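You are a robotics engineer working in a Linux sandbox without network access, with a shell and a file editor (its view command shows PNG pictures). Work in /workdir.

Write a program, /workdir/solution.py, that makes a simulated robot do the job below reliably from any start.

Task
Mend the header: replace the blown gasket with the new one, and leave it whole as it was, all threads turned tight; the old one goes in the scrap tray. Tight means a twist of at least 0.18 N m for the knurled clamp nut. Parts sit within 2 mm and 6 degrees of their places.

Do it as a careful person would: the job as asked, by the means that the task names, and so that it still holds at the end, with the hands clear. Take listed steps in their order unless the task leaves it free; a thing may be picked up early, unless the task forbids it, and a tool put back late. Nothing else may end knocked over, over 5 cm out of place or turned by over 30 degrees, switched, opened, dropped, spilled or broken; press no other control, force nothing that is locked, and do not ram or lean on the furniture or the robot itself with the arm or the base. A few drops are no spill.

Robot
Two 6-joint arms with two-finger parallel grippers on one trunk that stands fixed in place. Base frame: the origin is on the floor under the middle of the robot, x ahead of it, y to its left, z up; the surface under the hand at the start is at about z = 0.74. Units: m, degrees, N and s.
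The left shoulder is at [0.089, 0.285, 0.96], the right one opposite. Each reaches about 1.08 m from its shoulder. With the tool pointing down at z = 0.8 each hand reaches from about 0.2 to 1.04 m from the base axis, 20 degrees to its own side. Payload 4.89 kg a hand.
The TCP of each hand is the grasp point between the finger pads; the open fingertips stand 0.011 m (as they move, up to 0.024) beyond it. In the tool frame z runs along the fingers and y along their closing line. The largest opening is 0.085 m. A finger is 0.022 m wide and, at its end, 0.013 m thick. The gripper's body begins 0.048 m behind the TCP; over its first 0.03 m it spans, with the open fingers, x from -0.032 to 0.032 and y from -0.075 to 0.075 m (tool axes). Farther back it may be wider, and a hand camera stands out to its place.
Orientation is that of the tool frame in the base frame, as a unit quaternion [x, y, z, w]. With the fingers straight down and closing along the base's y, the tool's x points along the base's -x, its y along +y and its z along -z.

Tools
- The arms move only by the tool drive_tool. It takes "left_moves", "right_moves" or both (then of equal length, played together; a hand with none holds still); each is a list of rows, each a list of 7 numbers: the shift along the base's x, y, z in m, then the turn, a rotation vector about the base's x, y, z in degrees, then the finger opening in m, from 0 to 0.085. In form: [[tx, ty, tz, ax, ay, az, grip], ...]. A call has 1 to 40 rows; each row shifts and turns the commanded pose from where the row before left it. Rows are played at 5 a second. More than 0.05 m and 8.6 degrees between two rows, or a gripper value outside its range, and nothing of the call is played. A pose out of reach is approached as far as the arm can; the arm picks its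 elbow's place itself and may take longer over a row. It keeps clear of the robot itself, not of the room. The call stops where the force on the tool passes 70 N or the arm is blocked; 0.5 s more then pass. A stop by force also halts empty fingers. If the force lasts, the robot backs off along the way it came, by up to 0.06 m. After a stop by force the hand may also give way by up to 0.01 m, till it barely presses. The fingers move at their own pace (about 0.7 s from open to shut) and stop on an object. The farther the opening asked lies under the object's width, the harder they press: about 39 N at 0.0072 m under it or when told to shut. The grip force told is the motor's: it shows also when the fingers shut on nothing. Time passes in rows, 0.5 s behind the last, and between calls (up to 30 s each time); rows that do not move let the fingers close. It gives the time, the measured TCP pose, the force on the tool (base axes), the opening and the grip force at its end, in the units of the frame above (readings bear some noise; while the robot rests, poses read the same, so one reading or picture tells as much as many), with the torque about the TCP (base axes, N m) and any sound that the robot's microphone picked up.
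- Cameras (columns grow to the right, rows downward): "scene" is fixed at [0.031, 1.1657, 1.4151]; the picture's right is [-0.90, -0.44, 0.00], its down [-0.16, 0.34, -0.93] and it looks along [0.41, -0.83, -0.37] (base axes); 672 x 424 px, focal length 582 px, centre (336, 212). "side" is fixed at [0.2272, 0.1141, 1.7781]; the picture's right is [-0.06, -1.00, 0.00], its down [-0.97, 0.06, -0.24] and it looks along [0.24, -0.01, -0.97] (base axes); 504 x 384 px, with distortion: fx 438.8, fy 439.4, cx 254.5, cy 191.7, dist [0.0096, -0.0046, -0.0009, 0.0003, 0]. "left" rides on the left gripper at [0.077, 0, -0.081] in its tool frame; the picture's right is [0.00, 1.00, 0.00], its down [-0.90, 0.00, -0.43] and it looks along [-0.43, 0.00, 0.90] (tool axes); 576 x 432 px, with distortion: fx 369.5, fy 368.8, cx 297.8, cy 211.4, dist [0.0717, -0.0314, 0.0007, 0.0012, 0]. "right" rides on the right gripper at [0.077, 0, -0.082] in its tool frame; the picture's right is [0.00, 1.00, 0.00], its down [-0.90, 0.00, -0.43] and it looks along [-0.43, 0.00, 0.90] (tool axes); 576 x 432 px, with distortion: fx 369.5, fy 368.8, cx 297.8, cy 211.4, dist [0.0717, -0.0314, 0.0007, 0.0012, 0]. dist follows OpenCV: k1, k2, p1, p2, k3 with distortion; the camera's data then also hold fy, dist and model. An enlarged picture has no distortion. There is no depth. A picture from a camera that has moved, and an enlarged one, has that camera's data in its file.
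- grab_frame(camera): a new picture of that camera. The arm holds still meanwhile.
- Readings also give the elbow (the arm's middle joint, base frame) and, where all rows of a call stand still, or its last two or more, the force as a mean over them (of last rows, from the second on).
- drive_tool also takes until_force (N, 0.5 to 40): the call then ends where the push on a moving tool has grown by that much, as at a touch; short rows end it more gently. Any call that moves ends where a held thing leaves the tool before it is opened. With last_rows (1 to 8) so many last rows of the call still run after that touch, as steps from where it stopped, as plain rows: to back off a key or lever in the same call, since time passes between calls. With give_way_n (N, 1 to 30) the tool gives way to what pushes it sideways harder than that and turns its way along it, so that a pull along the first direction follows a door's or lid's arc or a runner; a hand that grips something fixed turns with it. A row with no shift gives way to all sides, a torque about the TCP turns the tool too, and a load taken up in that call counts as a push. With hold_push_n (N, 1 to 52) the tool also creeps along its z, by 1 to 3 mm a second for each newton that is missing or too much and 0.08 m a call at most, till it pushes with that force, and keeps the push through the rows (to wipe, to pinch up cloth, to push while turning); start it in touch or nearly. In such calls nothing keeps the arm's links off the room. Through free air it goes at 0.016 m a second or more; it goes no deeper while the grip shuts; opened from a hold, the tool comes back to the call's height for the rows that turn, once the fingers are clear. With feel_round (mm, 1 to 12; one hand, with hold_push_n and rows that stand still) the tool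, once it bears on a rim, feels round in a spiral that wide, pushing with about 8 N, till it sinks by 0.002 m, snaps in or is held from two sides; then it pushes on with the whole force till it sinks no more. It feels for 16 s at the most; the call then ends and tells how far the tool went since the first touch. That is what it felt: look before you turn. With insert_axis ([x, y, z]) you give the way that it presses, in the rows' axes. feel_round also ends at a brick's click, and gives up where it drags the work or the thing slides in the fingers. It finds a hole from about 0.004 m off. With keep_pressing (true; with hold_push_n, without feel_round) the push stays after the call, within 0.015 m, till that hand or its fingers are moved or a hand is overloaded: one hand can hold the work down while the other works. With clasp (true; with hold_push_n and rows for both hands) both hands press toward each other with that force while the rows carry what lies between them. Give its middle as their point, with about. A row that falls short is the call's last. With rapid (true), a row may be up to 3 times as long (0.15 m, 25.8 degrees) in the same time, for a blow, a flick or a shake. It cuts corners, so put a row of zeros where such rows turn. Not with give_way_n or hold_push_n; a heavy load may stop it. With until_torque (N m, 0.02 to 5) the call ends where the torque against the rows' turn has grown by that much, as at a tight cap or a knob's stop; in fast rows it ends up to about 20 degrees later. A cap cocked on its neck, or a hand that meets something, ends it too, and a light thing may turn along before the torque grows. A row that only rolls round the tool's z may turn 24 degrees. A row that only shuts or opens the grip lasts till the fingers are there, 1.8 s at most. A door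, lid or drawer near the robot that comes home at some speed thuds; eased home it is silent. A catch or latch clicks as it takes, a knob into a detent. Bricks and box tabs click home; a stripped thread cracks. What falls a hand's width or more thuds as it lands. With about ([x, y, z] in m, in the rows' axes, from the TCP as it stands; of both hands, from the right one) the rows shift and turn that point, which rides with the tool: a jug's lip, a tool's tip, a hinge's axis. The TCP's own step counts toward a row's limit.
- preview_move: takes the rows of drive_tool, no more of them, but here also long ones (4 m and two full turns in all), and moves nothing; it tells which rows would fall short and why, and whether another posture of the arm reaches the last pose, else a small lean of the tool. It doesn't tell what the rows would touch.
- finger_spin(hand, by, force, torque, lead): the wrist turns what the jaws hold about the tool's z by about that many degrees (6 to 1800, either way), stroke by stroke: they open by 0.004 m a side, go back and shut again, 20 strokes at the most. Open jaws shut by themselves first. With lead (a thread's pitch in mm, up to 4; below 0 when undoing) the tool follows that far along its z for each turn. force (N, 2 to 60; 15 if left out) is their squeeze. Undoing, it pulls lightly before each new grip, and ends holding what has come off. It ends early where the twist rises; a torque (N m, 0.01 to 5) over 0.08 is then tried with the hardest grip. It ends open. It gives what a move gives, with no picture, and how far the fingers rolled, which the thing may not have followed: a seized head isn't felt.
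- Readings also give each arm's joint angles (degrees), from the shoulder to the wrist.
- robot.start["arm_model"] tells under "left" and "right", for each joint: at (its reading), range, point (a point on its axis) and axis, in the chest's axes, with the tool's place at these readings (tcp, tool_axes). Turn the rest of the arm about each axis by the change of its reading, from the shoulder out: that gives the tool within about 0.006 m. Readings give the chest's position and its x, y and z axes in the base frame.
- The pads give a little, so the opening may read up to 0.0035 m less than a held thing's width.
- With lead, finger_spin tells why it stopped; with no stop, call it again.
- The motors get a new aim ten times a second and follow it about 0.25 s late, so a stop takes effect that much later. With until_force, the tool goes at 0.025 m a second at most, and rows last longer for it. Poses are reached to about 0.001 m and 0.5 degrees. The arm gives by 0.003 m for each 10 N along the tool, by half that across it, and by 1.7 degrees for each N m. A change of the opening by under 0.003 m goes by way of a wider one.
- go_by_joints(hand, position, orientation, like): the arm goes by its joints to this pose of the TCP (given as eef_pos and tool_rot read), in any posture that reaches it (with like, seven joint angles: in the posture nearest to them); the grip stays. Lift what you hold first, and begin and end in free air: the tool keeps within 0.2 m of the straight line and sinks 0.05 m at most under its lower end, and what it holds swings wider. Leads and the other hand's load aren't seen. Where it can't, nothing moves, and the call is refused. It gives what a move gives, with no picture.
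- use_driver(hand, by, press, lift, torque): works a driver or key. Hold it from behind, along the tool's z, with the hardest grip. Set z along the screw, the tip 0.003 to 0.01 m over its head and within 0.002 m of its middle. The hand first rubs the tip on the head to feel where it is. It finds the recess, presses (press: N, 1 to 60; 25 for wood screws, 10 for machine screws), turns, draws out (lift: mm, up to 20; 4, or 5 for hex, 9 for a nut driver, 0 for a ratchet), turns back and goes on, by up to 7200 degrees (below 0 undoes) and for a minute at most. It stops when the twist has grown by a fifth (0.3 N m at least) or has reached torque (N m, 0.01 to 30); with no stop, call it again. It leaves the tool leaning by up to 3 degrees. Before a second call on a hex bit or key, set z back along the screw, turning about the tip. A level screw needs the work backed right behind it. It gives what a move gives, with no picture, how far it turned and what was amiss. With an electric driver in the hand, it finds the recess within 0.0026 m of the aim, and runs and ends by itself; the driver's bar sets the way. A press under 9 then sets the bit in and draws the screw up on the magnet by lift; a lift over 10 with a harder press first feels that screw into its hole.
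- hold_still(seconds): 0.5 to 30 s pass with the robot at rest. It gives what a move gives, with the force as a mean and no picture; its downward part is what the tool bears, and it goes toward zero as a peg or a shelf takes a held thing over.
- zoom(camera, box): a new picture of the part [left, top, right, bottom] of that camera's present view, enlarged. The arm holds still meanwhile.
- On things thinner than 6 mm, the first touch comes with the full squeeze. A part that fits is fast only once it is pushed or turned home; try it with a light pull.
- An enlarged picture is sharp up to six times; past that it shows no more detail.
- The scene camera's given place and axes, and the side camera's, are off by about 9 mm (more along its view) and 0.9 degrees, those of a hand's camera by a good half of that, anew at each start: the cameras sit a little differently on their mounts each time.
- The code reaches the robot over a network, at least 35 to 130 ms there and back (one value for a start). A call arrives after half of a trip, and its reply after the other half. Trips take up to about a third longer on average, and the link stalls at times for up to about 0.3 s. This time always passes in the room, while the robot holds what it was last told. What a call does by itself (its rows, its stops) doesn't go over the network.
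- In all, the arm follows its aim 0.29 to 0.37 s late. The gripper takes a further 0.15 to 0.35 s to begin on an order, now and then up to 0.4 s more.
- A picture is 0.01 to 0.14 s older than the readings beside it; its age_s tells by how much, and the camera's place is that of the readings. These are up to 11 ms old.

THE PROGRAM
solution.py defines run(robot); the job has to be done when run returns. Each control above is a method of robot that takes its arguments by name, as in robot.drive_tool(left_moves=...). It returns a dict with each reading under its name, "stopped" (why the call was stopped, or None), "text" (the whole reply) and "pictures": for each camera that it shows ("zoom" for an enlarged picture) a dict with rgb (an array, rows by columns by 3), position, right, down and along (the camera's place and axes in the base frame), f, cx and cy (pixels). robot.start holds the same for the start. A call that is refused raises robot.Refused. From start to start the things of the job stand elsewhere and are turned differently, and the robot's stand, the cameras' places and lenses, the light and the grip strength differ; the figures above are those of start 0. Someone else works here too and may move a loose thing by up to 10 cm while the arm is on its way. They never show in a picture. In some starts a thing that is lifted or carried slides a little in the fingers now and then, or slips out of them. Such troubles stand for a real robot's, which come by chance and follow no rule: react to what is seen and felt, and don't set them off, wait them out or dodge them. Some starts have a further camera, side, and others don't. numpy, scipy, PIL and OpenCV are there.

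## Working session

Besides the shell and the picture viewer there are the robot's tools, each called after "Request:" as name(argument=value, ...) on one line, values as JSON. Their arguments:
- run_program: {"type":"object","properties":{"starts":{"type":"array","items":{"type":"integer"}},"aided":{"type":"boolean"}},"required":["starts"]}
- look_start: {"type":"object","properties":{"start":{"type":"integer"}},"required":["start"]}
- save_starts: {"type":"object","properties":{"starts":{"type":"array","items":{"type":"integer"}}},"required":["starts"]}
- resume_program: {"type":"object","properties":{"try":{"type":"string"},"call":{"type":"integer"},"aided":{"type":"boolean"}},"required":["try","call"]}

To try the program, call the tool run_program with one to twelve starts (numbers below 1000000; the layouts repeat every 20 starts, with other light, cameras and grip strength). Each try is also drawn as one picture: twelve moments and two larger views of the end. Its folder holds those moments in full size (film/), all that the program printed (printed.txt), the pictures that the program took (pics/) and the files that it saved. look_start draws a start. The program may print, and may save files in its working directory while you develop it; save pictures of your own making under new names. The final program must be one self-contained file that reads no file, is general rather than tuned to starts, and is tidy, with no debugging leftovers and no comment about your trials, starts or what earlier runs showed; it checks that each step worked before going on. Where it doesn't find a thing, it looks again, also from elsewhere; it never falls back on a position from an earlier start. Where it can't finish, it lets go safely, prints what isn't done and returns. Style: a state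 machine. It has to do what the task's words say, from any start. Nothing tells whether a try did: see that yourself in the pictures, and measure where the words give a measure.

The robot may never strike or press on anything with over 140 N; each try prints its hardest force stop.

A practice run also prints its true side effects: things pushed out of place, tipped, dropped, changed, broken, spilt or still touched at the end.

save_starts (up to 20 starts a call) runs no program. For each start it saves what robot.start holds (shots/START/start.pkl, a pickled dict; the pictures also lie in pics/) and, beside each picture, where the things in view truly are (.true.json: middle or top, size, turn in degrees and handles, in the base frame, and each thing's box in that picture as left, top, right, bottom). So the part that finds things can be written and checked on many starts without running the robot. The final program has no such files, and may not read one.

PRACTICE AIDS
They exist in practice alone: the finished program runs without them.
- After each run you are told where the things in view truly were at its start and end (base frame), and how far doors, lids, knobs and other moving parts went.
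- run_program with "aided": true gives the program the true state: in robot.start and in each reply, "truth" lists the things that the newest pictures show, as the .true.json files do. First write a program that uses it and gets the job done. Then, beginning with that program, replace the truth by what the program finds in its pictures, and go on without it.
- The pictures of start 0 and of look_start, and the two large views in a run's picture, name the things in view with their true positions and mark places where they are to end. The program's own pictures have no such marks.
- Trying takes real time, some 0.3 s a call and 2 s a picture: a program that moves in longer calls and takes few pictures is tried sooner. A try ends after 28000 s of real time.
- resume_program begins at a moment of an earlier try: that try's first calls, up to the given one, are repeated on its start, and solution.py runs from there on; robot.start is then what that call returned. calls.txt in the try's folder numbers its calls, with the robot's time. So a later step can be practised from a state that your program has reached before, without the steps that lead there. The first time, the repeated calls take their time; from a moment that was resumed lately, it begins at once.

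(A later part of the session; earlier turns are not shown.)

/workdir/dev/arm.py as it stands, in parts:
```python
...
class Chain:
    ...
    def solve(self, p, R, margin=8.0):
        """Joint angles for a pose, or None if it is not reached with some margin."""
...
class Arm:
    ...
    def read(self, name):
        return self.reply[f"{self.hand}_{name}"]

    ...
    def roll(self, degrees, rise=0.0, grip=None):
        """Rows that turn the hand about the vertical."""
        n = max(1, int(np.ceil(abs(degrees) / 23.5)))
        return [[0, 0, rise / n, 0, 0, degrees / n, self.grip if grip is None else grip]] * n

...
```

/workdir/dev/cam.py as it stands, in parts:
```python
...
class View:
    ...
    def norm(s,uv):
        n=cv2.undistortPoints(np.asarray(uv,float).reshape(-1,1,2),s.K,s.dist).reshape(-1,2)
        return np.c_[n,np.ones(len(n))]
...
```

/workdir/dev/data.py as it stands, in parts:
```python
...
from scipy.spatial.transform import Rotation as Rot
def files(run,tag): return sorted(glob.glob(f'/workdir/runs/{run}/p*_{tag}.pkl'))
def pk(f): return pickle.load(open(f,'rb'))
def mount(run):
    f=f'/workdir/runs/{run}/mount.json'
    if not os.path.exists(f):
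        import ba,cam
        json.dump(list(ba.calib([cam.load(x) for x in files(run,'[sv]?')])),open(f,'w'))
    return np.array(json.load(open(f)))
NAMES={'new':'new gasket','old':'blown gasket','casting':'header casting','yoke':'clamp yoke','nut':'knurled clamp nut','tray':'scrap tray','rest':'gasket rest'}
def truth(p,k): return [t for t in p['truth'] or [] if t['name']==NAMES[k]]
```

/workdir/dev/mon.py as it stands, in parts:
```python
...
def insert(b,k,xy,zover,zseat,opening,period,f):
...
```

View /workdir/pics/o.png

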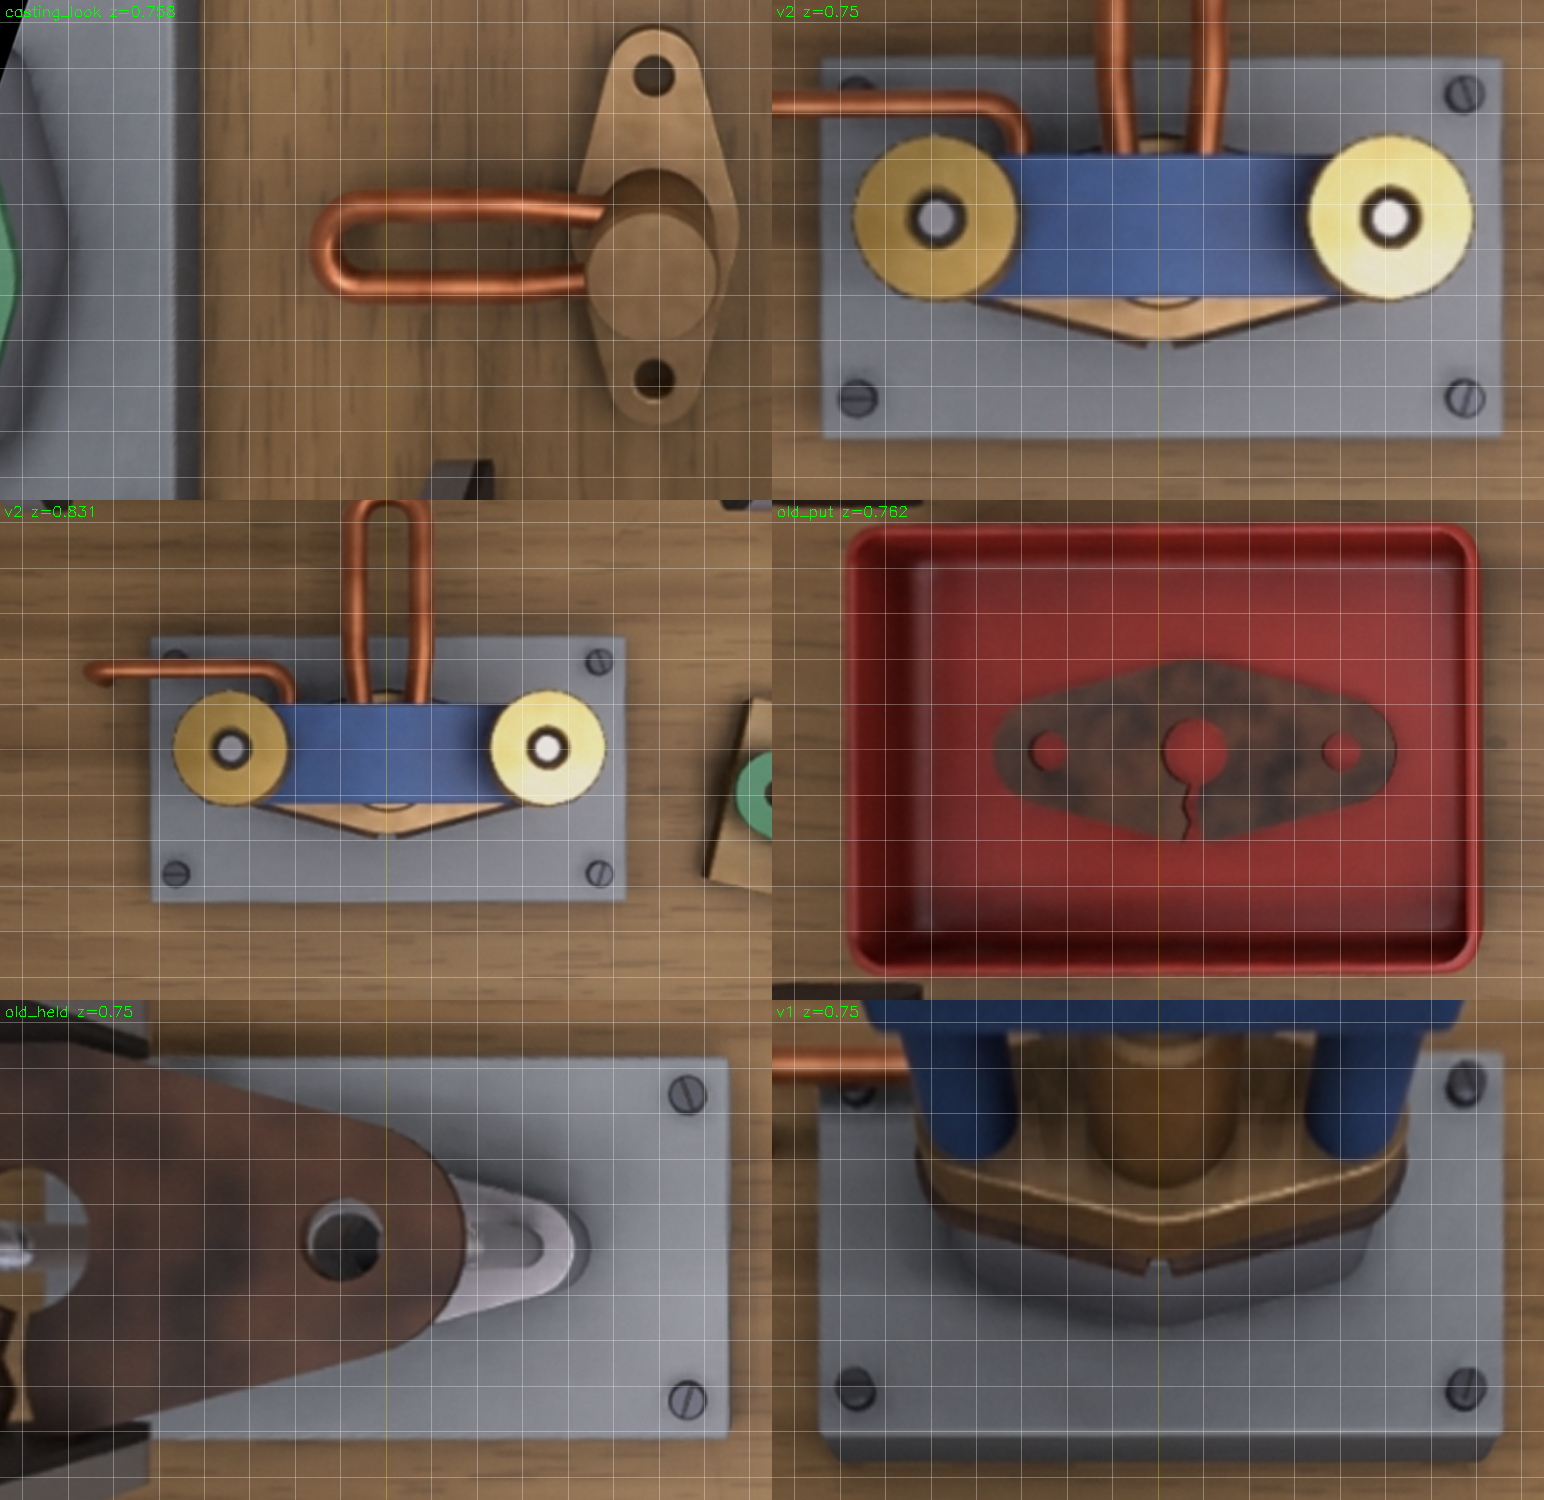

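View /workdir/pics/m.png

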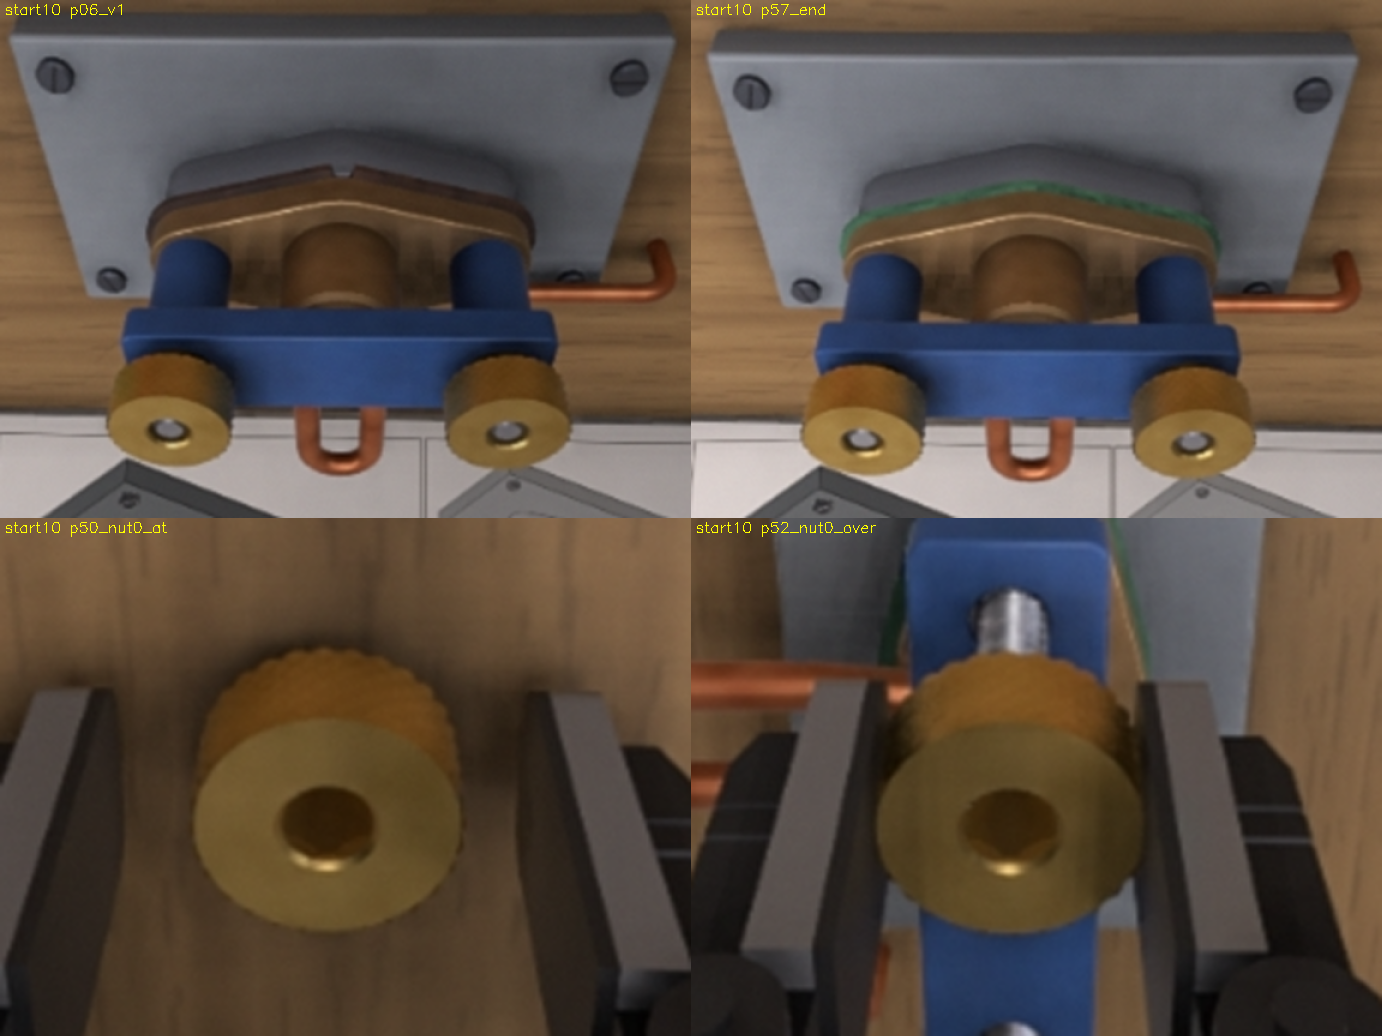

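```bash
cd /workdir/dev; cat > geo.py <<'E'
import numpy as np
import cv2
from scipy import ndimage
from scipy.optimize import least_squares
from scipy.spatial.transform import Rotation as Rot

MM = 0.001
UP = np.array([0.0, 0.0, 1.0])
DOWN = Rot.from_quat([0, 1, 0, 0])


# ---------------------------------------------------------------- geometry

def turn(axis, degrees):
    return Rot.from_euler(axis, degrees, degrees=True)


def unit(v):
    return v / np.linalg.norm(v, axis=-1, keepdims=True)


class Pose:
    """A place and an orientation."""

    def __init__(self, p=(0, 0, 0), R=Rot.identity()):
        self.p, self.R = np.array(p, float), R

    def __mul__(self, other):
        return Pose(self.apply(other.p), self.R * other.R)

    def inv(self):
        return Pose(-self.R.inv().apply(self.p), self.R.inv())

    def apply(self, points):
        return np.asarray(points) @ self.R.as_matrix().T + self.p

    def raised(self, dz):
        return Pose(self.p + UP * dz, self.R)

    def nudged(self, step):
        """Shifted along and turned about its own axes (mm, degrees)."""
        return self * Pose(np.multiply(step[:3], MM), Rot.from_rotvec(step[3:], degrees=True))

    @property
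    def yaw(self):
        x = self.R.apply([1, 0, 0])
        return np.degrees(np.arctan2(x[1], x[0]))

    @property
    def tilt(self):
        return np.degrees(np.arccos(np.clip(self.R.apply(UP)[2], -1, 1)))


def outline(circles, spacing=2.0):
    """Evenly spaced points round the convex hull of circles (x, y, radius)."""
    angle = np.linspace(0, 2 * np.pi, 96, endpoint=False)
    ring = np.c_[np.cos(angle), np.sin(angle)]
    points = np.vstack([[x, y] + r * ring for x, y, r in circles])
    hull = points[cv2.convexHull(points.astype(np.float32), returnPoints=False).ravel()]
    hull = np.vstack([hull, hull[:1]])
    way = np.r_[0, np.cumsum(np.linalg.norm(np.diff(hull, axis=0), axis=1))]
    at = np.linspace(0, way[-1], max(20, int(way[-1] / spacing)), endpoint=False)
    return np.c_[np.interp(at, way, hull[:, 0]), np.interp(at, way, hull[:, 1])]


def rounded_box(a, b, r, x=0, y=0):
    return [(x + i * (a - r), y + j * (b - r), r) for i in (-1, 1) for j in (-1, 1)]


def ring(circles, z, spacing=2.0):
    """Rows of point and tangent along a level outline; drawn in mm, given in m."""
    xy = outline(circles, spacing)
    along = unit(np.roll(xy, -1, 0) - np.roll(xy, 1, 0))
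    return np.c_[xy * MM, np.full(len(xy), z * MM), along, np.zeros(len(xy))]


class Prism:
    """An upright convex body: the hull of some circles between two heights (mm)."""

    def __init__(self, circles, low, high):
        self.circles, self.low, self.high = circles, low, high
        angle = np.linspace(0, 2 * np.pi, 24, endpoint=False)
        sides = np.c_[np.cos(angle), np.sin(angle)]
        reach = np.max([sides @ [x, y] + r for x, y, r in circles], axis=0)
        self.normals = np.vstack([np.c_[sides, np.zeros(24)], UP, -UP])
        self.limits = np.r_[reach, high, -low] * MM

    def rims(self, spacing=2.0):
        return np.vstack([ring(self.circles, z, spacing) for z in (self.low, self.high)])

    def hides(self, points, eye, grown):
        """Which points lie in or behind the body, seen from the eye."""
        room = self.limits + grown - points @ self.normals.T
        rate = (eye - points) @ self.normals.T
        at = room / np.where(np.abs(rate) < 1e-9, 1e-9, rate)
        enter = np.where(rate < -1e-9, at, 0).max(-1)
        leave = np.where(rate >= -1e-9, at, 1).min(-1)
        return enter < leave


class Shape:
    """What a thing looks like: solid bodies, edges, and patches of known colour."""

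    def __init__(self, bodies, edges, paint=(), period=180):
        self.bodies, self.edges, self.period = bodies, np.vstack(edges), period
        self.paint = [(colour, points[:, :3]) for colour, points in paint]

    def hides(self, points, eye, grown=-0.7 * MM):
        return np.any([body.hides(points, eye, grown) for body in self.bodies], axis=0)
E
cat > shapes.py <<'E'


# ---------------------------------------------------------------- the things of the job
# Drawn in mm, with the origin in the middle of the underside and x along the line of the studs.

STUDS = (-35, 35)
SEAT, STUD_TOP, PITCH = 30 * MM, 90 * MM, 1.25 * MM


def lozenge(middle, end):
    return [(0, 0, middle)] + [(x, 0, end) for x in STUDS]


def holes(radius, *heights, at=STUDS):
    return [ring([(x, 0, radius)], z, 1.0) for x in at for z in heights]


def gasket_shape(colour):
    sheet = Prism(lozenge(22, 13), 0, 2)
    return Shape([sheet], [ring(sheet.circles, 2), *holes(4.5, 2), *holes(8, 2, at=[0])],
                 [(colour, ring(lozenge(17, 9), 2, 5))])


def casting_shape():
    flange, boss = Prism(lozenge(20, 11), 0, 9), Prism([(0, 0, 14)], 9, 32)
    loop = Prism(rounded_box(12, 33, 11, y=45), 17, 19)
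    tube = [ring(rounded_box(12 - inset, 33 - inset, 11 - inset, y=45), 18) for inset in (0, 6, 3)]
    outer, inner, middle = [line[line[:, 1] > 30 * MM] for line in tube]
    return Shape([flange, boss, loop], [flange.rims(), boss.rims(), outer, inner + [0, 0, MM, 0, 0, 0], *holes(4.7, 0, 9)],
                 [("copper", middle[::2] + [0, 0, 2 * MM, 0, 0, 0])], 360)


def yoke_shape():
    bar = Prism(rounded_box(46, 12, 3), 25, 34)
    legs = [Prism([(x, 0, 9)], 0, 25) for x in STUDS]
    return Shape([bar, *legs], [bar.rims(), *[ring(leg.circles, 0) for leg in legs], *holes(4.7, 0, 34)],
                 [("blue", ring(rounded_box(43, 8, 2), z, 6)) for z in (25, 34)])


def nut_shape():
    body = Prism([(0, 0, 12.8)], 0, 16)
    return Shape([body], [body.rims(1.5), *holes(4.7, 0, 16, at=[0])],
                 [("brass", ring([(0, 0, 9)], z)) for z in (0, 16)], 1)


def tray_shape():
    box = Prism(rounded_box(70, 50, 7), 0, 22)
    return Shape([box], [box.rims(4)], [("red", ring(rounded_box(a, a - 20, 5), 22, 12)) for a in (64, 45)])


def header_shape():
    plate, bar = Prism(rounded_box(75, 42, 1), 0, 10), Prism(rounded_box(46, 12, 3), 66, 75)
    nuts = [Prism([(x, 0, 12.8)], 75, 91) for x in STUDS]
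    others = [Prism(lozenge(22, 13), 10, 41), Prism([(0, 0, 14)], 41, 66)] + [Prism([(x, 0, 9)], 41, 66) for x in STUDS]
    return Shape([plate, bar, *nuts, *others],
                 [ring(plate.circles, 10, 4), bar.rims(3), *[ring(nut.circles, 91, 1.5) for nut in nuts], *holes(4.7, 91)],
                 [("blue", ring(rounded_box(18, 8, 2), 75))])


HEADER = header_shape()
SHAPES = {"new gasket": gasket_shape("green"), "old gasket": gasket_shape("rust"), "casting": casting_shape(),
          "yoke": yoke_shape(), "nut": nut_shape(), "tray": tray_shape()}


def fingers(opening):
    """The two fingers and their knuckles, in the tool's frame."""
    side, tip = opening / MM / 2, np.interp(opening, [0.026, 0.056, 0.085], [23.7, 19.6, 11])
    bodies = [Prism(rounded_box(a, b, 1, y=way * (side + b + gap)), low, high) for way in (-1, 1)
              for a, b, gap, low, high in ((11, 6.5, 0, -30, tip), (19, 22, 3, -70, tip - 48))]
    return Shape(bodies, [body.rims(8) for body in bodies])
E
cat > see.py <<'E'


# ---------------------------------------------------------------- pictures

def sample(image, uv):
    uv = uv.astype(np.float32)
    return cv2.remap(image, uv[..., 0], uv[..., 1], cv2.INTER_LINEAR, borderMode=cv2.BORDER_REPLICATE)


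class View:
    """A picture of the hand camera, and the things known to stand in the way in it."""

    def __init__(self, picture, hand, opening, mount):
        self.rgb, self.hand = np.ascontiguousarray(picture["rgb"]), hand
        axes = np.array([picture["right"], picture["down"], picture["along"]], float).T
        self.nominal = Pose(picture["position"], Rot.from_matrix(axes))
        self.lens = np.array([[picture["f"], 0, picture["cx"] - 0.5],
                              [0, picture.get("fy", picture["f"]), picture["cy"] - 0.5], [0, 0, 1.0]])
        self.distortion = np.array(picture.get("dist", np.zeros(5)), float)
        self.smooth = cv2.GaussianBlur(self.rgb.astype(np.float32) / 255, (0, 0), 0.7)
        self.lab = cv2.cvtColor(self.smooth, cv2.COLOR_RGB2Lab) * np.float32([1, 1.5, 1.5])
        self.screens = [(fingers(opening), hand)]
        self.set_mount(mount)

    def set_mount(self, mount):
        camera = self.nominal.nudged(mount)
        self.eye, self.axes = camera.p, camera.R.as_matrix()

    def project(self, points):
        q = (points - self.eye) @ self.axes
        x, y = np.moveaxis(np.clip(q[..., :2] / np.maximum(q[..., 2:], 1e-3), -1.2, 1.2), -1, 0)
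        k1, k2, p1, p2, k3 = self.distortion
        r2 = x * x + y * y
        gain = 1 + r2 * (k1 + r2 * (k2 + r2 * k3))
        bent = np.stack([x * gain + 2 * p1 * x * y + p2 * (r2 + 2 * x * x),
                         y * gain + 2 * p2 * x * y + p1 * (r2 + 2 * y * y)], -1)
        return bent * self.lens.diagonal()[:2] + self.lens[:2, 2]

    def rays(self, pixels):
        """Lines of sight in the camera's own axes."""
        xy = cv2.undistortPoints(np.reshape(pixels, (-1, 1, 2)).astype(float), self.lens, self.distortion)[:, 0]
        return np.c_[xy, np.ones(len(xy))]

    def shows(self, points):
        uv = self.project(points)
        seen = ((uv > 4) & (uv < np.array(self.rgb.shape[1::-1]) - 5)).all(-1)
        for shape, pose in self.screens:
            back = pose.inv()
            seen[seen] = ~shape.hides(back.apply(points[seen]), back.apply(self.eye), 0.7 * MM)
        return seen

    def shows_of(self, shape, pose, points):
        """Which of a thing's own points are in sight."""
        return self.shows(pose.apply(points)) & ~shape.hides(points, pose.inv().apply(self.eye))

    def match_edges(self, shape, pose, reach):
        """Looks across each edge of a shape for the picture's nearest strong one.

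        Gives the shape's points, their normals and the matches in the picture, and the matches' strengths (0 to 1).
        """
        edges = shape.edges[self.shows_of(shape, pose, shape.edges[:, :3])]
        if not len(edges):
            return np.zeros((0, 3)), np.zeros((0, 2)), np.zeros((0, 2)), np.zeros(0)
        uv = self.project(pose.apply(edges[:, :3]))
        along = unit(self.project(pose.apply(edges[:, :3] + MM * edges[:, 3:])) - uv)
        normal = along[:, ::-1] * [1, -1]
        reach = max(1.5, reach * self.lens[0, 0] / np.linalg.norm(pose.p - self.eye))
        steps = np.arange(-int(2 * reach) - 3, int(2 * reach) + 4) / 2
        line = uv[:, None] + steps[:, None] * normal[:, None]
        profile = sum(sample(self.lab, line + aside * along[:, None]) for aside in (-1.2, 0, 1.2)) / 3
        slope = np.linalg.norm(profile[:, 4:] - profile[:, :-4], axis=-1)
        before, here, after, steps = slope[:, :-2], slope[:, 1:-1], slope[:, 2:], steps[3:-3]
        strength = here ** 2 / (here ** 2 + 4.0 ** 2) * ((here >= before) & (here > after))
        best = np.arange(len(uv)), (np.sqrt(here) * strength * np.exp(-(steps / reach) ** 2)).argmax(1)
        fine = (before - after)[best] / np.minimum((before - 2 * here + after)[best], -1e-6) / 4
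        return edges[:, :3], normal, uv + (steps[best[1]] + np.clip(fine, -0.25, 0.25))[:, None] * normal, strength[best]


def calibrate(views):
    """How the camera really sits on the hand (mm, degrees), from features seen in several pictures."""
    sift = cv2.SIFT_create(1500, contrastThreshold=0.008, enable_precise_upscale=True)
    found = [sift.detectAndCompute(cv2.cvtColor(view.rgb, cv2.COLOR_RGB2GRAY), None) for view in views]
    rays = [view.rays([point.pt for point in points]) for view, (points, _) in zip(views, found)]
    pairs = []
    for i in range(len(views)):
        for j in range(i):
            alike = [a for a, b in cv2.BFMatcher().knnMatch(found[i][1], found[j][1], k=2) if a.distance < 0.7 * b.distance]
            if len(alike) > 8 and np.linalg.norm(views[i].eye - views[j].eye) > 0.01:
                pairs.append((views[i], views[j], rays[i][[m.queryIdx for m in alike]], rays[j][[m.trainIdx for m in alike]]))

    def misses(mount):
        for view in views:
            view.set_mount(mount)
        out = []
        for one, other, a, b in pairs:
            base = other.eye - one.eye
            line_a, line_b = np.cross(b @ other.axes.T, base) @ one.axes, np.cross(base, a @ one.axes.T) @ other.axes
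            out.append((a * line_a).sum(1) / np.hypot(np.hypot(*line_a.T[:2]), np.hypot(*line_b.T[:2])))
        return np.concatenate(out) * views[0].lens[0, 0]

    mount = np.zeros(6)
    for pixels in (8, 3, 1, 0.4):
        mount = least_squares(misses, mount, loss="cauchy", f_scale=pixels, x_scale=[1, 1, 1, 0.2, 0.2, 0.2]).x
    return mount, int((np.abs(misses(mount)) < 1).sum())


def fit(views, shape, start, freedom, reaches=(3, 3, 2, 2, 1.3, 0.8, 0.8)):
    """Fits a shape's edges to pictures; freedom is how far each part of the pose may be off (mm, degrees).

    Gives the pose and the share of the edges that the pictures bear out.
    """
    step, freedom = np.zeros(6), np.maximum(freedom, 1e-3)
    for reach in reaches:
        pose = start.nudged(step)
        nearby = [start.nudged(step + 0.01 * way) for way in np.eye(6)]
        rows = []
        for view in views:
            points, normal, found, strength = view.match_edges(shape, pose, reach * MM)
            size = np.linalg.norm(pose.p - view.eye) / view.lens[0, 0] / MM
            miss, *moved = [((found - view.project(at.apply(points))) * normal).sum(1) * size for at in (pose, *nearby)]
            rows.append(np.c_[miss, (miss - np.array(moved)).T / 0.01, strength, np.full(len(miss), size)])
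        rows = np.vstack(rows)
        if len(rows) < 0.15 * len(shape.edges):
            return start, 0.0
        miss, J, strength, size = rows[:, 0], rows[:, 1:7], rows[:, 7], rows[:, 8]
        change = np.zeros(6)
        for _ in range(4):
            weight = strength / (1 + ((miss - J @ change) / (0.35 * reach)) ** 2)
            change = np.linalg.solve((J.T * weight) @ J + np.diag(4 / freedom ** 2), (J.T * weight) @ miss - 4 * step / freedom ** 2)
        step = step + change
    return start.nudged(step), float(np.mean(strength * (np.abs(miss - J @ change) < np.maximum(0.6, size))))
E
cat > lib.py <<'E'
import sys,glob,pickle,os,json,time
exec(''.join(open(f'/workdir/dev/{n}.py').read() for n in ('geo','shapes','see')))
np.set_printoptions(suppress=True,linewidth=200,precision=2)
def files(run,tag): return sorted(glob.glob(f'/workdir/runs/{run}/p*_{tag}.pkl'))
def pk(f): return pickle.load(open(f,'rb'))
def mount(run):
    m=np.array(json.load(open(f'/workdir/runs/{run}/mount.json'))); return np.r_[m[:3]*1e3,np.degrees(m[3:])]
def load(f,m=None):
    p=pk(f); v=View(p,Pose(p['tcp'],Rot.from_quat(p['quat'])),p['opening'],mount(f.split('/')[-2]) if m is None else m); v.truth=p['truth']; v.name='/'.join(f.split('/')[-2:])[4:-4]; v.opening=p['opening']; return v
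NAMES={'new gasket':'new gasket','old gasket':'blown gasket','casting':'header casting','yoke':'clamp yoke','nut':'knurled clamp nut','tray':'scrap tray'}
HALF={'new gasket':(0,0,1),'old gasket':(0,0,1),'casting':(0,29,16.5),'yoke':(0,0,17),'nut':(0,0,8),'tray':(0,0,4)}
def truth(v,k):
    return [Pose(t.get('centre') or t['top'],turn('z',t['yaw']))*Pose(-np.array(HALF[k])*MM) for t in v.truth or [] if t['name']==NAMES[k]]
def draw(v,items,sc=2,box=None):
    im=cv2.resize(v.rgb,None,fx=sc,fy=sc,interpolation=cv2.INTER_CUBIC)
    for sh,pose in items:
        e=sh.edges[v.shows_of(sh,pose,sh.edges[:,:3])] if sh.paint else sh.edges
        for u in (v.project(pose.apply(e[:,:3]))+.5)*sc-.5: cv2.circle(im,tuple(np.round(u).astype(int).tolist()),1,(0,255,255) if sh.paint else (255,0,255),-1)
    if box: im=np.ascontiguousarray(im[int(box[1]*sc):int(box[3]*sc),int(box[0]*sc):int(box[2]*sc)])
    cv2.putText(im,v.name,(4,14),0,0.5,(255,255,0),1); return im
def sheet(ims,cols,out='/workdir/pics/m.png'):
    ims=list(ims)
    while len(ims)%cols: ims.append(ims[0]*0)
    cv2.imwrite(out,np.vstack([np.hstack(ims[j:j+cols]) for j in range(0,len(ims),cols)])[:,:,::-1])
def diff(a,b,period=360):
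    return np.r_[(a.p-b.p)*1e3,(a.yaw-b.yaw+period/2)%period-period/2,a.tilt]
E
python3 - <<'E'
from lib import *
for i in range(1,13):
    run=f'013_start{i}'; V=[load(f) for f in files(run,'v?')]
    T=truth(V[0],'yoke')[0].raised(-0.041); t=time.time()
    P,q=fit(V,HEADER,T.nudged([2,-2,2,0,0,2]),[5,5,5,0,0,5]); print(i,T.p*1e3,diff(P,T),round(q,2),round(time.time()-t,2),np.std([fit([v],HEADER,P,[5,5,0,0,0,5])[0].p*1e3 for v in V],axis=0)[:2])
run='013_start10'; ims=[]
for tag,k,key,fr in (('v0',0,None,0),('casting_held',1,'casting',[5,5,5,5,5,5]),('yoke_held',1,'yoke',[5]*6),('new_held',0,'new gasket',[5]*6),('nut0_held',1,'nut',[5,5,5,5,5,0]),('s1',0,'tray',[5,5,0,0,0,5])):
    v=load(files(run,tag)[k]); sh=SHAPES[key] if key else HEADER; T=min(truth(v,key),key=lambda t:np.linalg.norm(t.p-v.hand.p)) if key else truth(v,'yoke')[0].raised(-0.041)
    P,q=fit([v],sh,T,fr or [5,5,0,0,0,5]); print(tag,diff(P,T),q); ims.append(draw(v,[(sh,P),v.screens[0]],1.35))
sheet(ims,2)
E
```

```text
1 [427.  75. 740.] [-0.6  -0.9   0.11 -0.06  0.  ] 0.77 0.47 [0.25 0.23]
2 [527. 125. 740.] [ 0.78  1.24 -0.02 -0.01  0.  ] 0.76 0.46 [0.31 0.23]
3 [527. 125. 740.] [-1.54 -0.4   0.2   0.03  0.  ] 0.72 0.44 [0.21 0.36]
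4 [627.  75. 740.] [ 1.44 -0.07 -0.34 -0.05  0.  ] 0.7 0.43 [0.33 0.35]
5 [627.  75. 740.] [-0.92 -0.45  0.4   0.    0.  ] 0.77 0.41 [0.22 0.14]
6 [577. 175. 740.] [-0.79 -1.2   0.55  0.14  0.  ] 0.72 0.45 [0.08 0.17]
7 [527.  25. 740.] [ 1.12  0.33 -0.37 -0.01  0.  ] 0.71 0.43 [0.15 0.19]
8 [527.  75. 740.] [-1.28  0.89  0.25 -0.04  0.  ] 0.76 0.45 [0.3  0.18]
9 [427.  75. 740.] [1.29 0.46 0.11 0.05 0.  ] 0.69 0.45 [0.29 0.1 ]
10 [527. 175. 740.] [ 0.16 -0.84  0.05  0.06  0.  ] 0.74 0.5 [0.18 0.16]
11 [427.  75. 740.] [ 0.77 -1.16  0.09 -0.15  0.  ] 0.71 0.53 [0.22 0.27]
12 [877. 125. 740.] [-0.54 -1.4   0.59 -0.04  0.  ] 0.69 0.45 [0.14 0.22]
v0 [ 0.22 -0.81  0.    0.1   0.  ] 0.7615894952958281
casting_held [ 0.24 -0.39 -0.77  0.14  0.95] 0.6610349385340053
yoke_held [ 0.32 -0.51 -0.75  0.07  0.3 ] 0.914761333758461
new_held [-0.3  -1.06 -0.31 -0.03  0.58] 0.8579540663358698
nut0_held [-0.59  0.11 -1.54 -0.01  1.15] 0.6877224593778554
s1 [ 0.46  1.6  -0.    0.14  0.  ] 0.49359751021725007
```

View /workdir/pics/m.png

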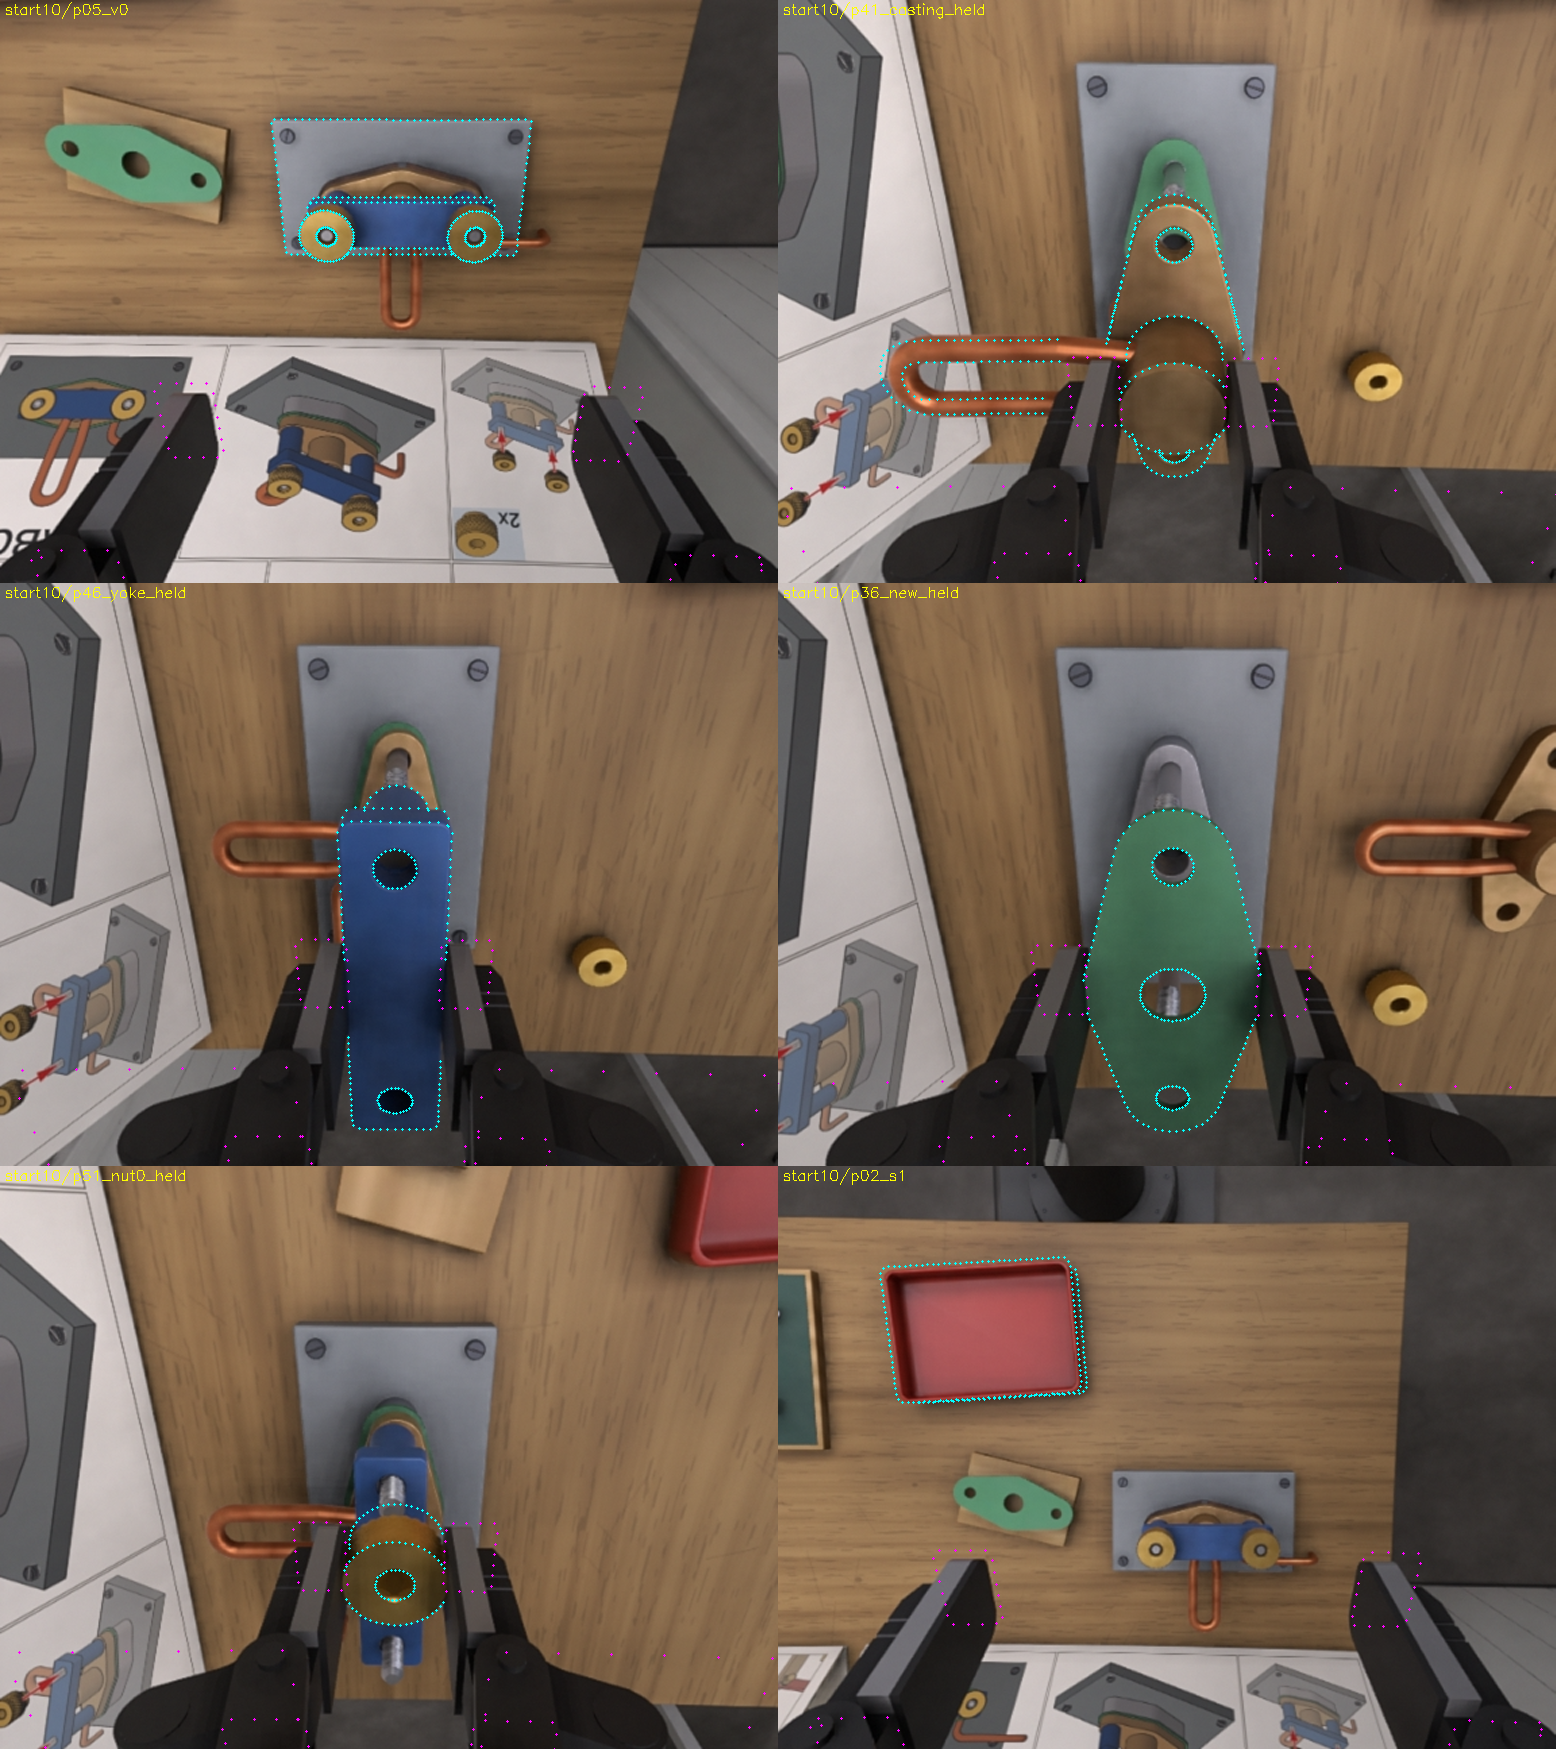

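```bash
cd /workdir/dev; python3 - <<'E'
from lib import *
# held parts: truth minus reading along the closing line, against header fit minus truth
for i in range(1,13):
    run=f'013_start{i}'; V=[load(f) for f in files(run,'v?')]
    T=truth(V[0],'yoke')[0].raised(-0.041); P,q=fit(V,HEADER,T,[5,5,5,0,0,5])
    L=json.load(open(f'/workdir/runs/{run}/log.json')); A=[];b=[]
    for l in L:
        if l['gf']>15 and l['held'] in('nut0','nut1','yoke'):
            y=Rot.from_quat(l['quat']).apply([0,1,0]); c=min([t[1] for t in l['truth'] if t[0]==('clamp yoke' if l['held']=='yoke' else 'knurled clamp nut')] or [[9,9,9]],key=lambda c:np.linalg.norm(np.array(c)-l['pos']))
            if c[0]<9 and abs(y[0])>0.95 and np.linalg.norm(np.array(c[:2])-T.p[:2])<0.06: b.append((l['pos'][0]-c[0])*1e3)
    print(i,'fit-truth',diff(P,T)[:2],'tcp-truth x %.2f'%np.mean(b),len(b))
E
python3 - <<'E'
import sys; sys.path.insert(0,'/workdir/dev')
from lib import *
import itertools
def items(key,tags,n=(1,3,7,9,10,12)):
    out=[]
    for i in n:
        for tag in tags:
            for f in files(f'013_start{i}',tag):
                v=load(f); T=truth(v,key)
                if T: out.append((v,min(T,key=lambda t:np.linalg.norm(t.p-v.hand.p))))
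    return out
def q(sh,I,fr=[3,3,1,1,1,3]): return round(np.mean([fit([v],sh,T,fr,(2,1.3,0.8))[1] for v,T in I]),3)
I=items('nut',['nut?_held','nut?_put','nut?_at'],(1,10,12))
for r,lo in itertools.product((12.5,12.8),(3,4,5,6)):
    b=Prism([(0,0,r)],lo,16); print('nut',r,lo,q(Shape([b],[b.rims(1.5),*holes(4.7,16,at=[0])]),I),end='; ')
print()
I=items('tray',['s[0-3]','old_put'],(3,10,12))
for a,h in itertools.product((69,70),(18,20,22)):
    b=Prism(rounded_box(a,a-20,7),0,h); print('tray',a,h,q(Shape([b],[ring(b.circles,h,4)]),I,[3,3,0,0,0,3]),end='; ')
print()
I=items('casting',['casting_held','casting_put','casting_at','casting_look'],(3,10,12))
for z,L in itertools.product((15,16,17,18),(76,77,78)):
    flange, boss = Prism(lozenge(20, 11), 0, 9), Prism([(0, 0, 14)], 9, 32)
    t=[ring(rounded_box(12 - s, 33 - s, 11 - s, y=L-33), z) for s in (0, 6)]
    print('loop',z,L,q(Shape([flange,boss],[flange.rims(),boss.rims(),*[l[l[:,1]>0.03] for l in t],*holes(4.7,0,9)]),I),end='; ')
E
```

```text
1 fit-truth [-0.6  -0.89] tcp-truth x 0.23 8
2 fit-truth [0.78 1.24] tcp-truth x 0.01 8
3 fit-truth [-1.54 -0.4 ] tcp-truth x -0.03 8
4 fit-truth [ 1.45 -0.07] tcp-truth x -0.18 8
5 fit-truth [-0.92 -0.45] tcp-truth x -0.01 8
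6 fit-truth [-0.79 -1.2 ] tcp-truth x 0.08 8
7 fit-truth [1.13 0.33] tcp-truth x 0.06 8
8 fit-truth [-1.28  0.89] tcp-truth x -0.05 8
9 fit-truth [1.3  0.46] tcp-truth x -0.20 8
10 fit-truth [ 0.16 -0.84] tcp-truth x -0.13 30
11 fit-truth [ 0.77 -1.16] tcp-truth x 0.08 8
12 fit-truth [-0.54 -1.4 ] tcp-truth x 0.08 30
nut 12.5 3 0.75; nut 12.5 4 0.818; nut 12.5 5 0.82; nut 12.5 6 0.762; nut 12.8 3 0.642; nut 12.8 4 0.713; nut 12.8 5 0.768; nut 12.8 6 0.78; 
tray 69 18 0.679; tray 69 20 0.745; tray 69 22 0.754; tray 70 18 0.761; tray 70 20 0.691; tray 70 22 0.582; 
loop 15 76 0.716; loop 15 77 0.698; loop 15 78 0.691; loop 16 76 0.708; loop 16 77 0.696; loop 16 78 0.688; loop 17 76 0.702; loop 17 77 0.686; loop 17 78 0.674; loop 18 76 0.673; loop 18 77 0.644; loop 18 78 0.634; 
```

```bash
cd /workdir/dev; python3 - <<'E'
from lib import *
for i in range(1,13):
    run=f'013_start{i}'; V=[load(f) for f in files(run,'v?')]
    T=truth(V[0],'yoke')[0].raised(-0.041); P,q=fit(V,HEADER,T,[5,5,5,0,0,5])
    s=f'{i} hdr {diff(P,T)[:3]}'
    for tag in ('yoke_held','yoke_low','yoke_put'):
        v=load(files(run,tag)[0]); t=truth(v,'yoke')[0]; p,q=fit([v],SHAPES['yoke'],t,[5]*6)
        s+=f' | {tag} f-t {diff(p,t)[:3]} yhand t %.2f f %.2f'%((v.hand.inv()*t).p[1]*1e3,(v.hand.inv()*p).p[1]*1e3)
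    print(s)
for f in files('013_start3','[sv]?'):
    v=load(f); r=v.hand.inv()*v.nominal; print(r.p*1e3,r.R.as_rotvec(degrees=True))
E
```

```text
1 hdr [-0.6  -0.89  0.1 ] | yoke_held f-t [-0.59 -0.38 -0.13] yhand t 0.36 f 0.96 | yoke_low f-t [-0.17 -0.4  -0.34] yhand t 0.56 f 0.73 | yoke_put f-t [-1.22 -0.98  0.28] yhand t -0.17 f 1.06
2 hdr [ 0.78  1.24 -0.01] | yoke_held f-t [ 0.51  1.83 -0.42] yhand t -0.30 f -0.81 | yoke_low f-t [0.23 1.84 0.03] yhand t -0.46 f -0.69 | yoke_put f-t [0.4  1.13 0.45] yhand t -1.40 f -1.80
3 hdr [-1.54 -0.4   0.18] | yoke_held f-t [-1.59  0.04 -1.72] yhand t -0.33 f 1.26 | yoke_low f-t [-1.05  0.76 -0.64] yhand t 0.47 f 1.53 | yoke_put f-t [-0.23 -0.69  0.02] yhand t -0.28 f -0.05
4 hdr [ 1.45 -0.07 -0.35] | yoke_held f-t [ 0.58  0.4  -1.3 ] yhand t 0.00 f -0.57 | yoke_low f-t [ 2.13  0.56 -1.35] yhand t -0.38 f 0.19 | yoke_put f-t [ 0.89  1.19 -0.27] yhand t 0.62 f 1.81
5 hdr [-0.92 -0.45  0.39] | yoke_held f-t [-0.97  0.59 -0.37] yhand t 0.33 f 1.30 | yoke_low f-t [-0.81 -0.2  -0.72] yhand t 0.07 f 0.88 | yoke_put f-t [-0.36 -0.95  0.36] yhand t -0.62 f -0.25
6 hdr [-0.79 -1.2   0.54] | yoke_held f-t [-0.54 -0.94 -0.4 ] yhand t 0.00 f 0.54 | yoke_low f-t [-0.12 -0.57 -0.31] yhand t 0.60 f 0.72 | yoke_put f-t [-1.14 -1.58  0.21] yhand t 0.50 f 1.64
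7 hdr [ 1.13  0.33 -0.36] | yoke_held f-t [ 1.81  0.97 -1.62] yhand t 0.40 f -1.41 | yoke_low f-t [ 1.3   0.46 -1.  ] yhand t 0.10 f -1.20 | yoke_put f-t [ 2.77  0.26 -0.29] yhand t -1.50 f -4.28
8 hdr [-1.28  0.89  0.24] | yoke_held f-t [-1.65  1.4  -0.5 ] yhand t -0.10 f 1.54 | yoke_low f-t [-1.97  0.89 -0.83] yhand t -0.30 f 1.67 | yoke_put f-t [-1.22  0.08  0.05] yhand t 0.11 f 1.33
9 hdr [1.3  0.46 0.18] | yoke_held f-t [ 0.86  1.08 -0.61] yhand t -0.37 f -1.23 | yoke_low f-t [ 1.38  1.36 -1.  ] yhand t 0.13 f -1.25 | yoke_put f-t [0.27 0.26 0.91] yhand t 0.22 f -0.05
10 hdr [ 0.16 -0.84  0.05] | yoke_held f-t [-0.35 -0.62 -1.05] yhand t -0.50 f -0.15 | yoke_low f-t [-0.36 -0.36 -0.97] yhand t -0.40 f -0.04 | yoke_put f-t [-0.21 -0.87 -0.  ] yhand t 0.70 f 0.91
11 hdr [ 0.77 -1.16  0.07] | yoke_held f-t [ 0.52 -0.35 -0.61] yhand t -0.34 f -0.86 | yoke_low f-t [ 0.41 -0.12 -0.63] yhand t -0.24 f -0.65 | yoke_put f-t [ 2.27 -1.99  0.07] yhand t 0.93 f -1.33
12 hdr [-0.54 -1.4   0.58] | yoke_held f-t [-0.63 -1.24 -0.29] yhand t -0.10 f 0.53 | yoke_low f-t [-0.21 -1.82 -0.72] yhand t 0.70 f -1.12 | yoke_put f-t [-0.7  -0.74  0.33] yhand t 0.61 f -0.13
[ 79.   -0.9 -81.7] [-20.02 -20.06  88.37]
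[ 78.67  -0.51 -81.17] [-20.16 -20.05  88.35]
[ 78.83  -0.33 -81.  ] [-20.07 -20.13  88.33]
[ 78.36  -0.6  -81.43] [-20.04 -19.99  88.41]
[ 78.66  -0.56 -81.84] [-19.99 -20.03  88.37]
[ 78.23  -0.43 -82.41] [-19.94 -19.95  88.43]
[ 79.    -0.55 -81.32] [-20.1  -20.    88.34]
[ 77.28  -1.62 -81.49] [-20.06 -20.1   88.44]
[ 78.58   0.8  -82.21] [-20.03 -20.05  88.45]
[ 77.15   1.99 -82.08] [-19.94 -20.02  88.45]
[ 77.37   1.78 -81.92] [-19.86 -19.97  88.33]
```

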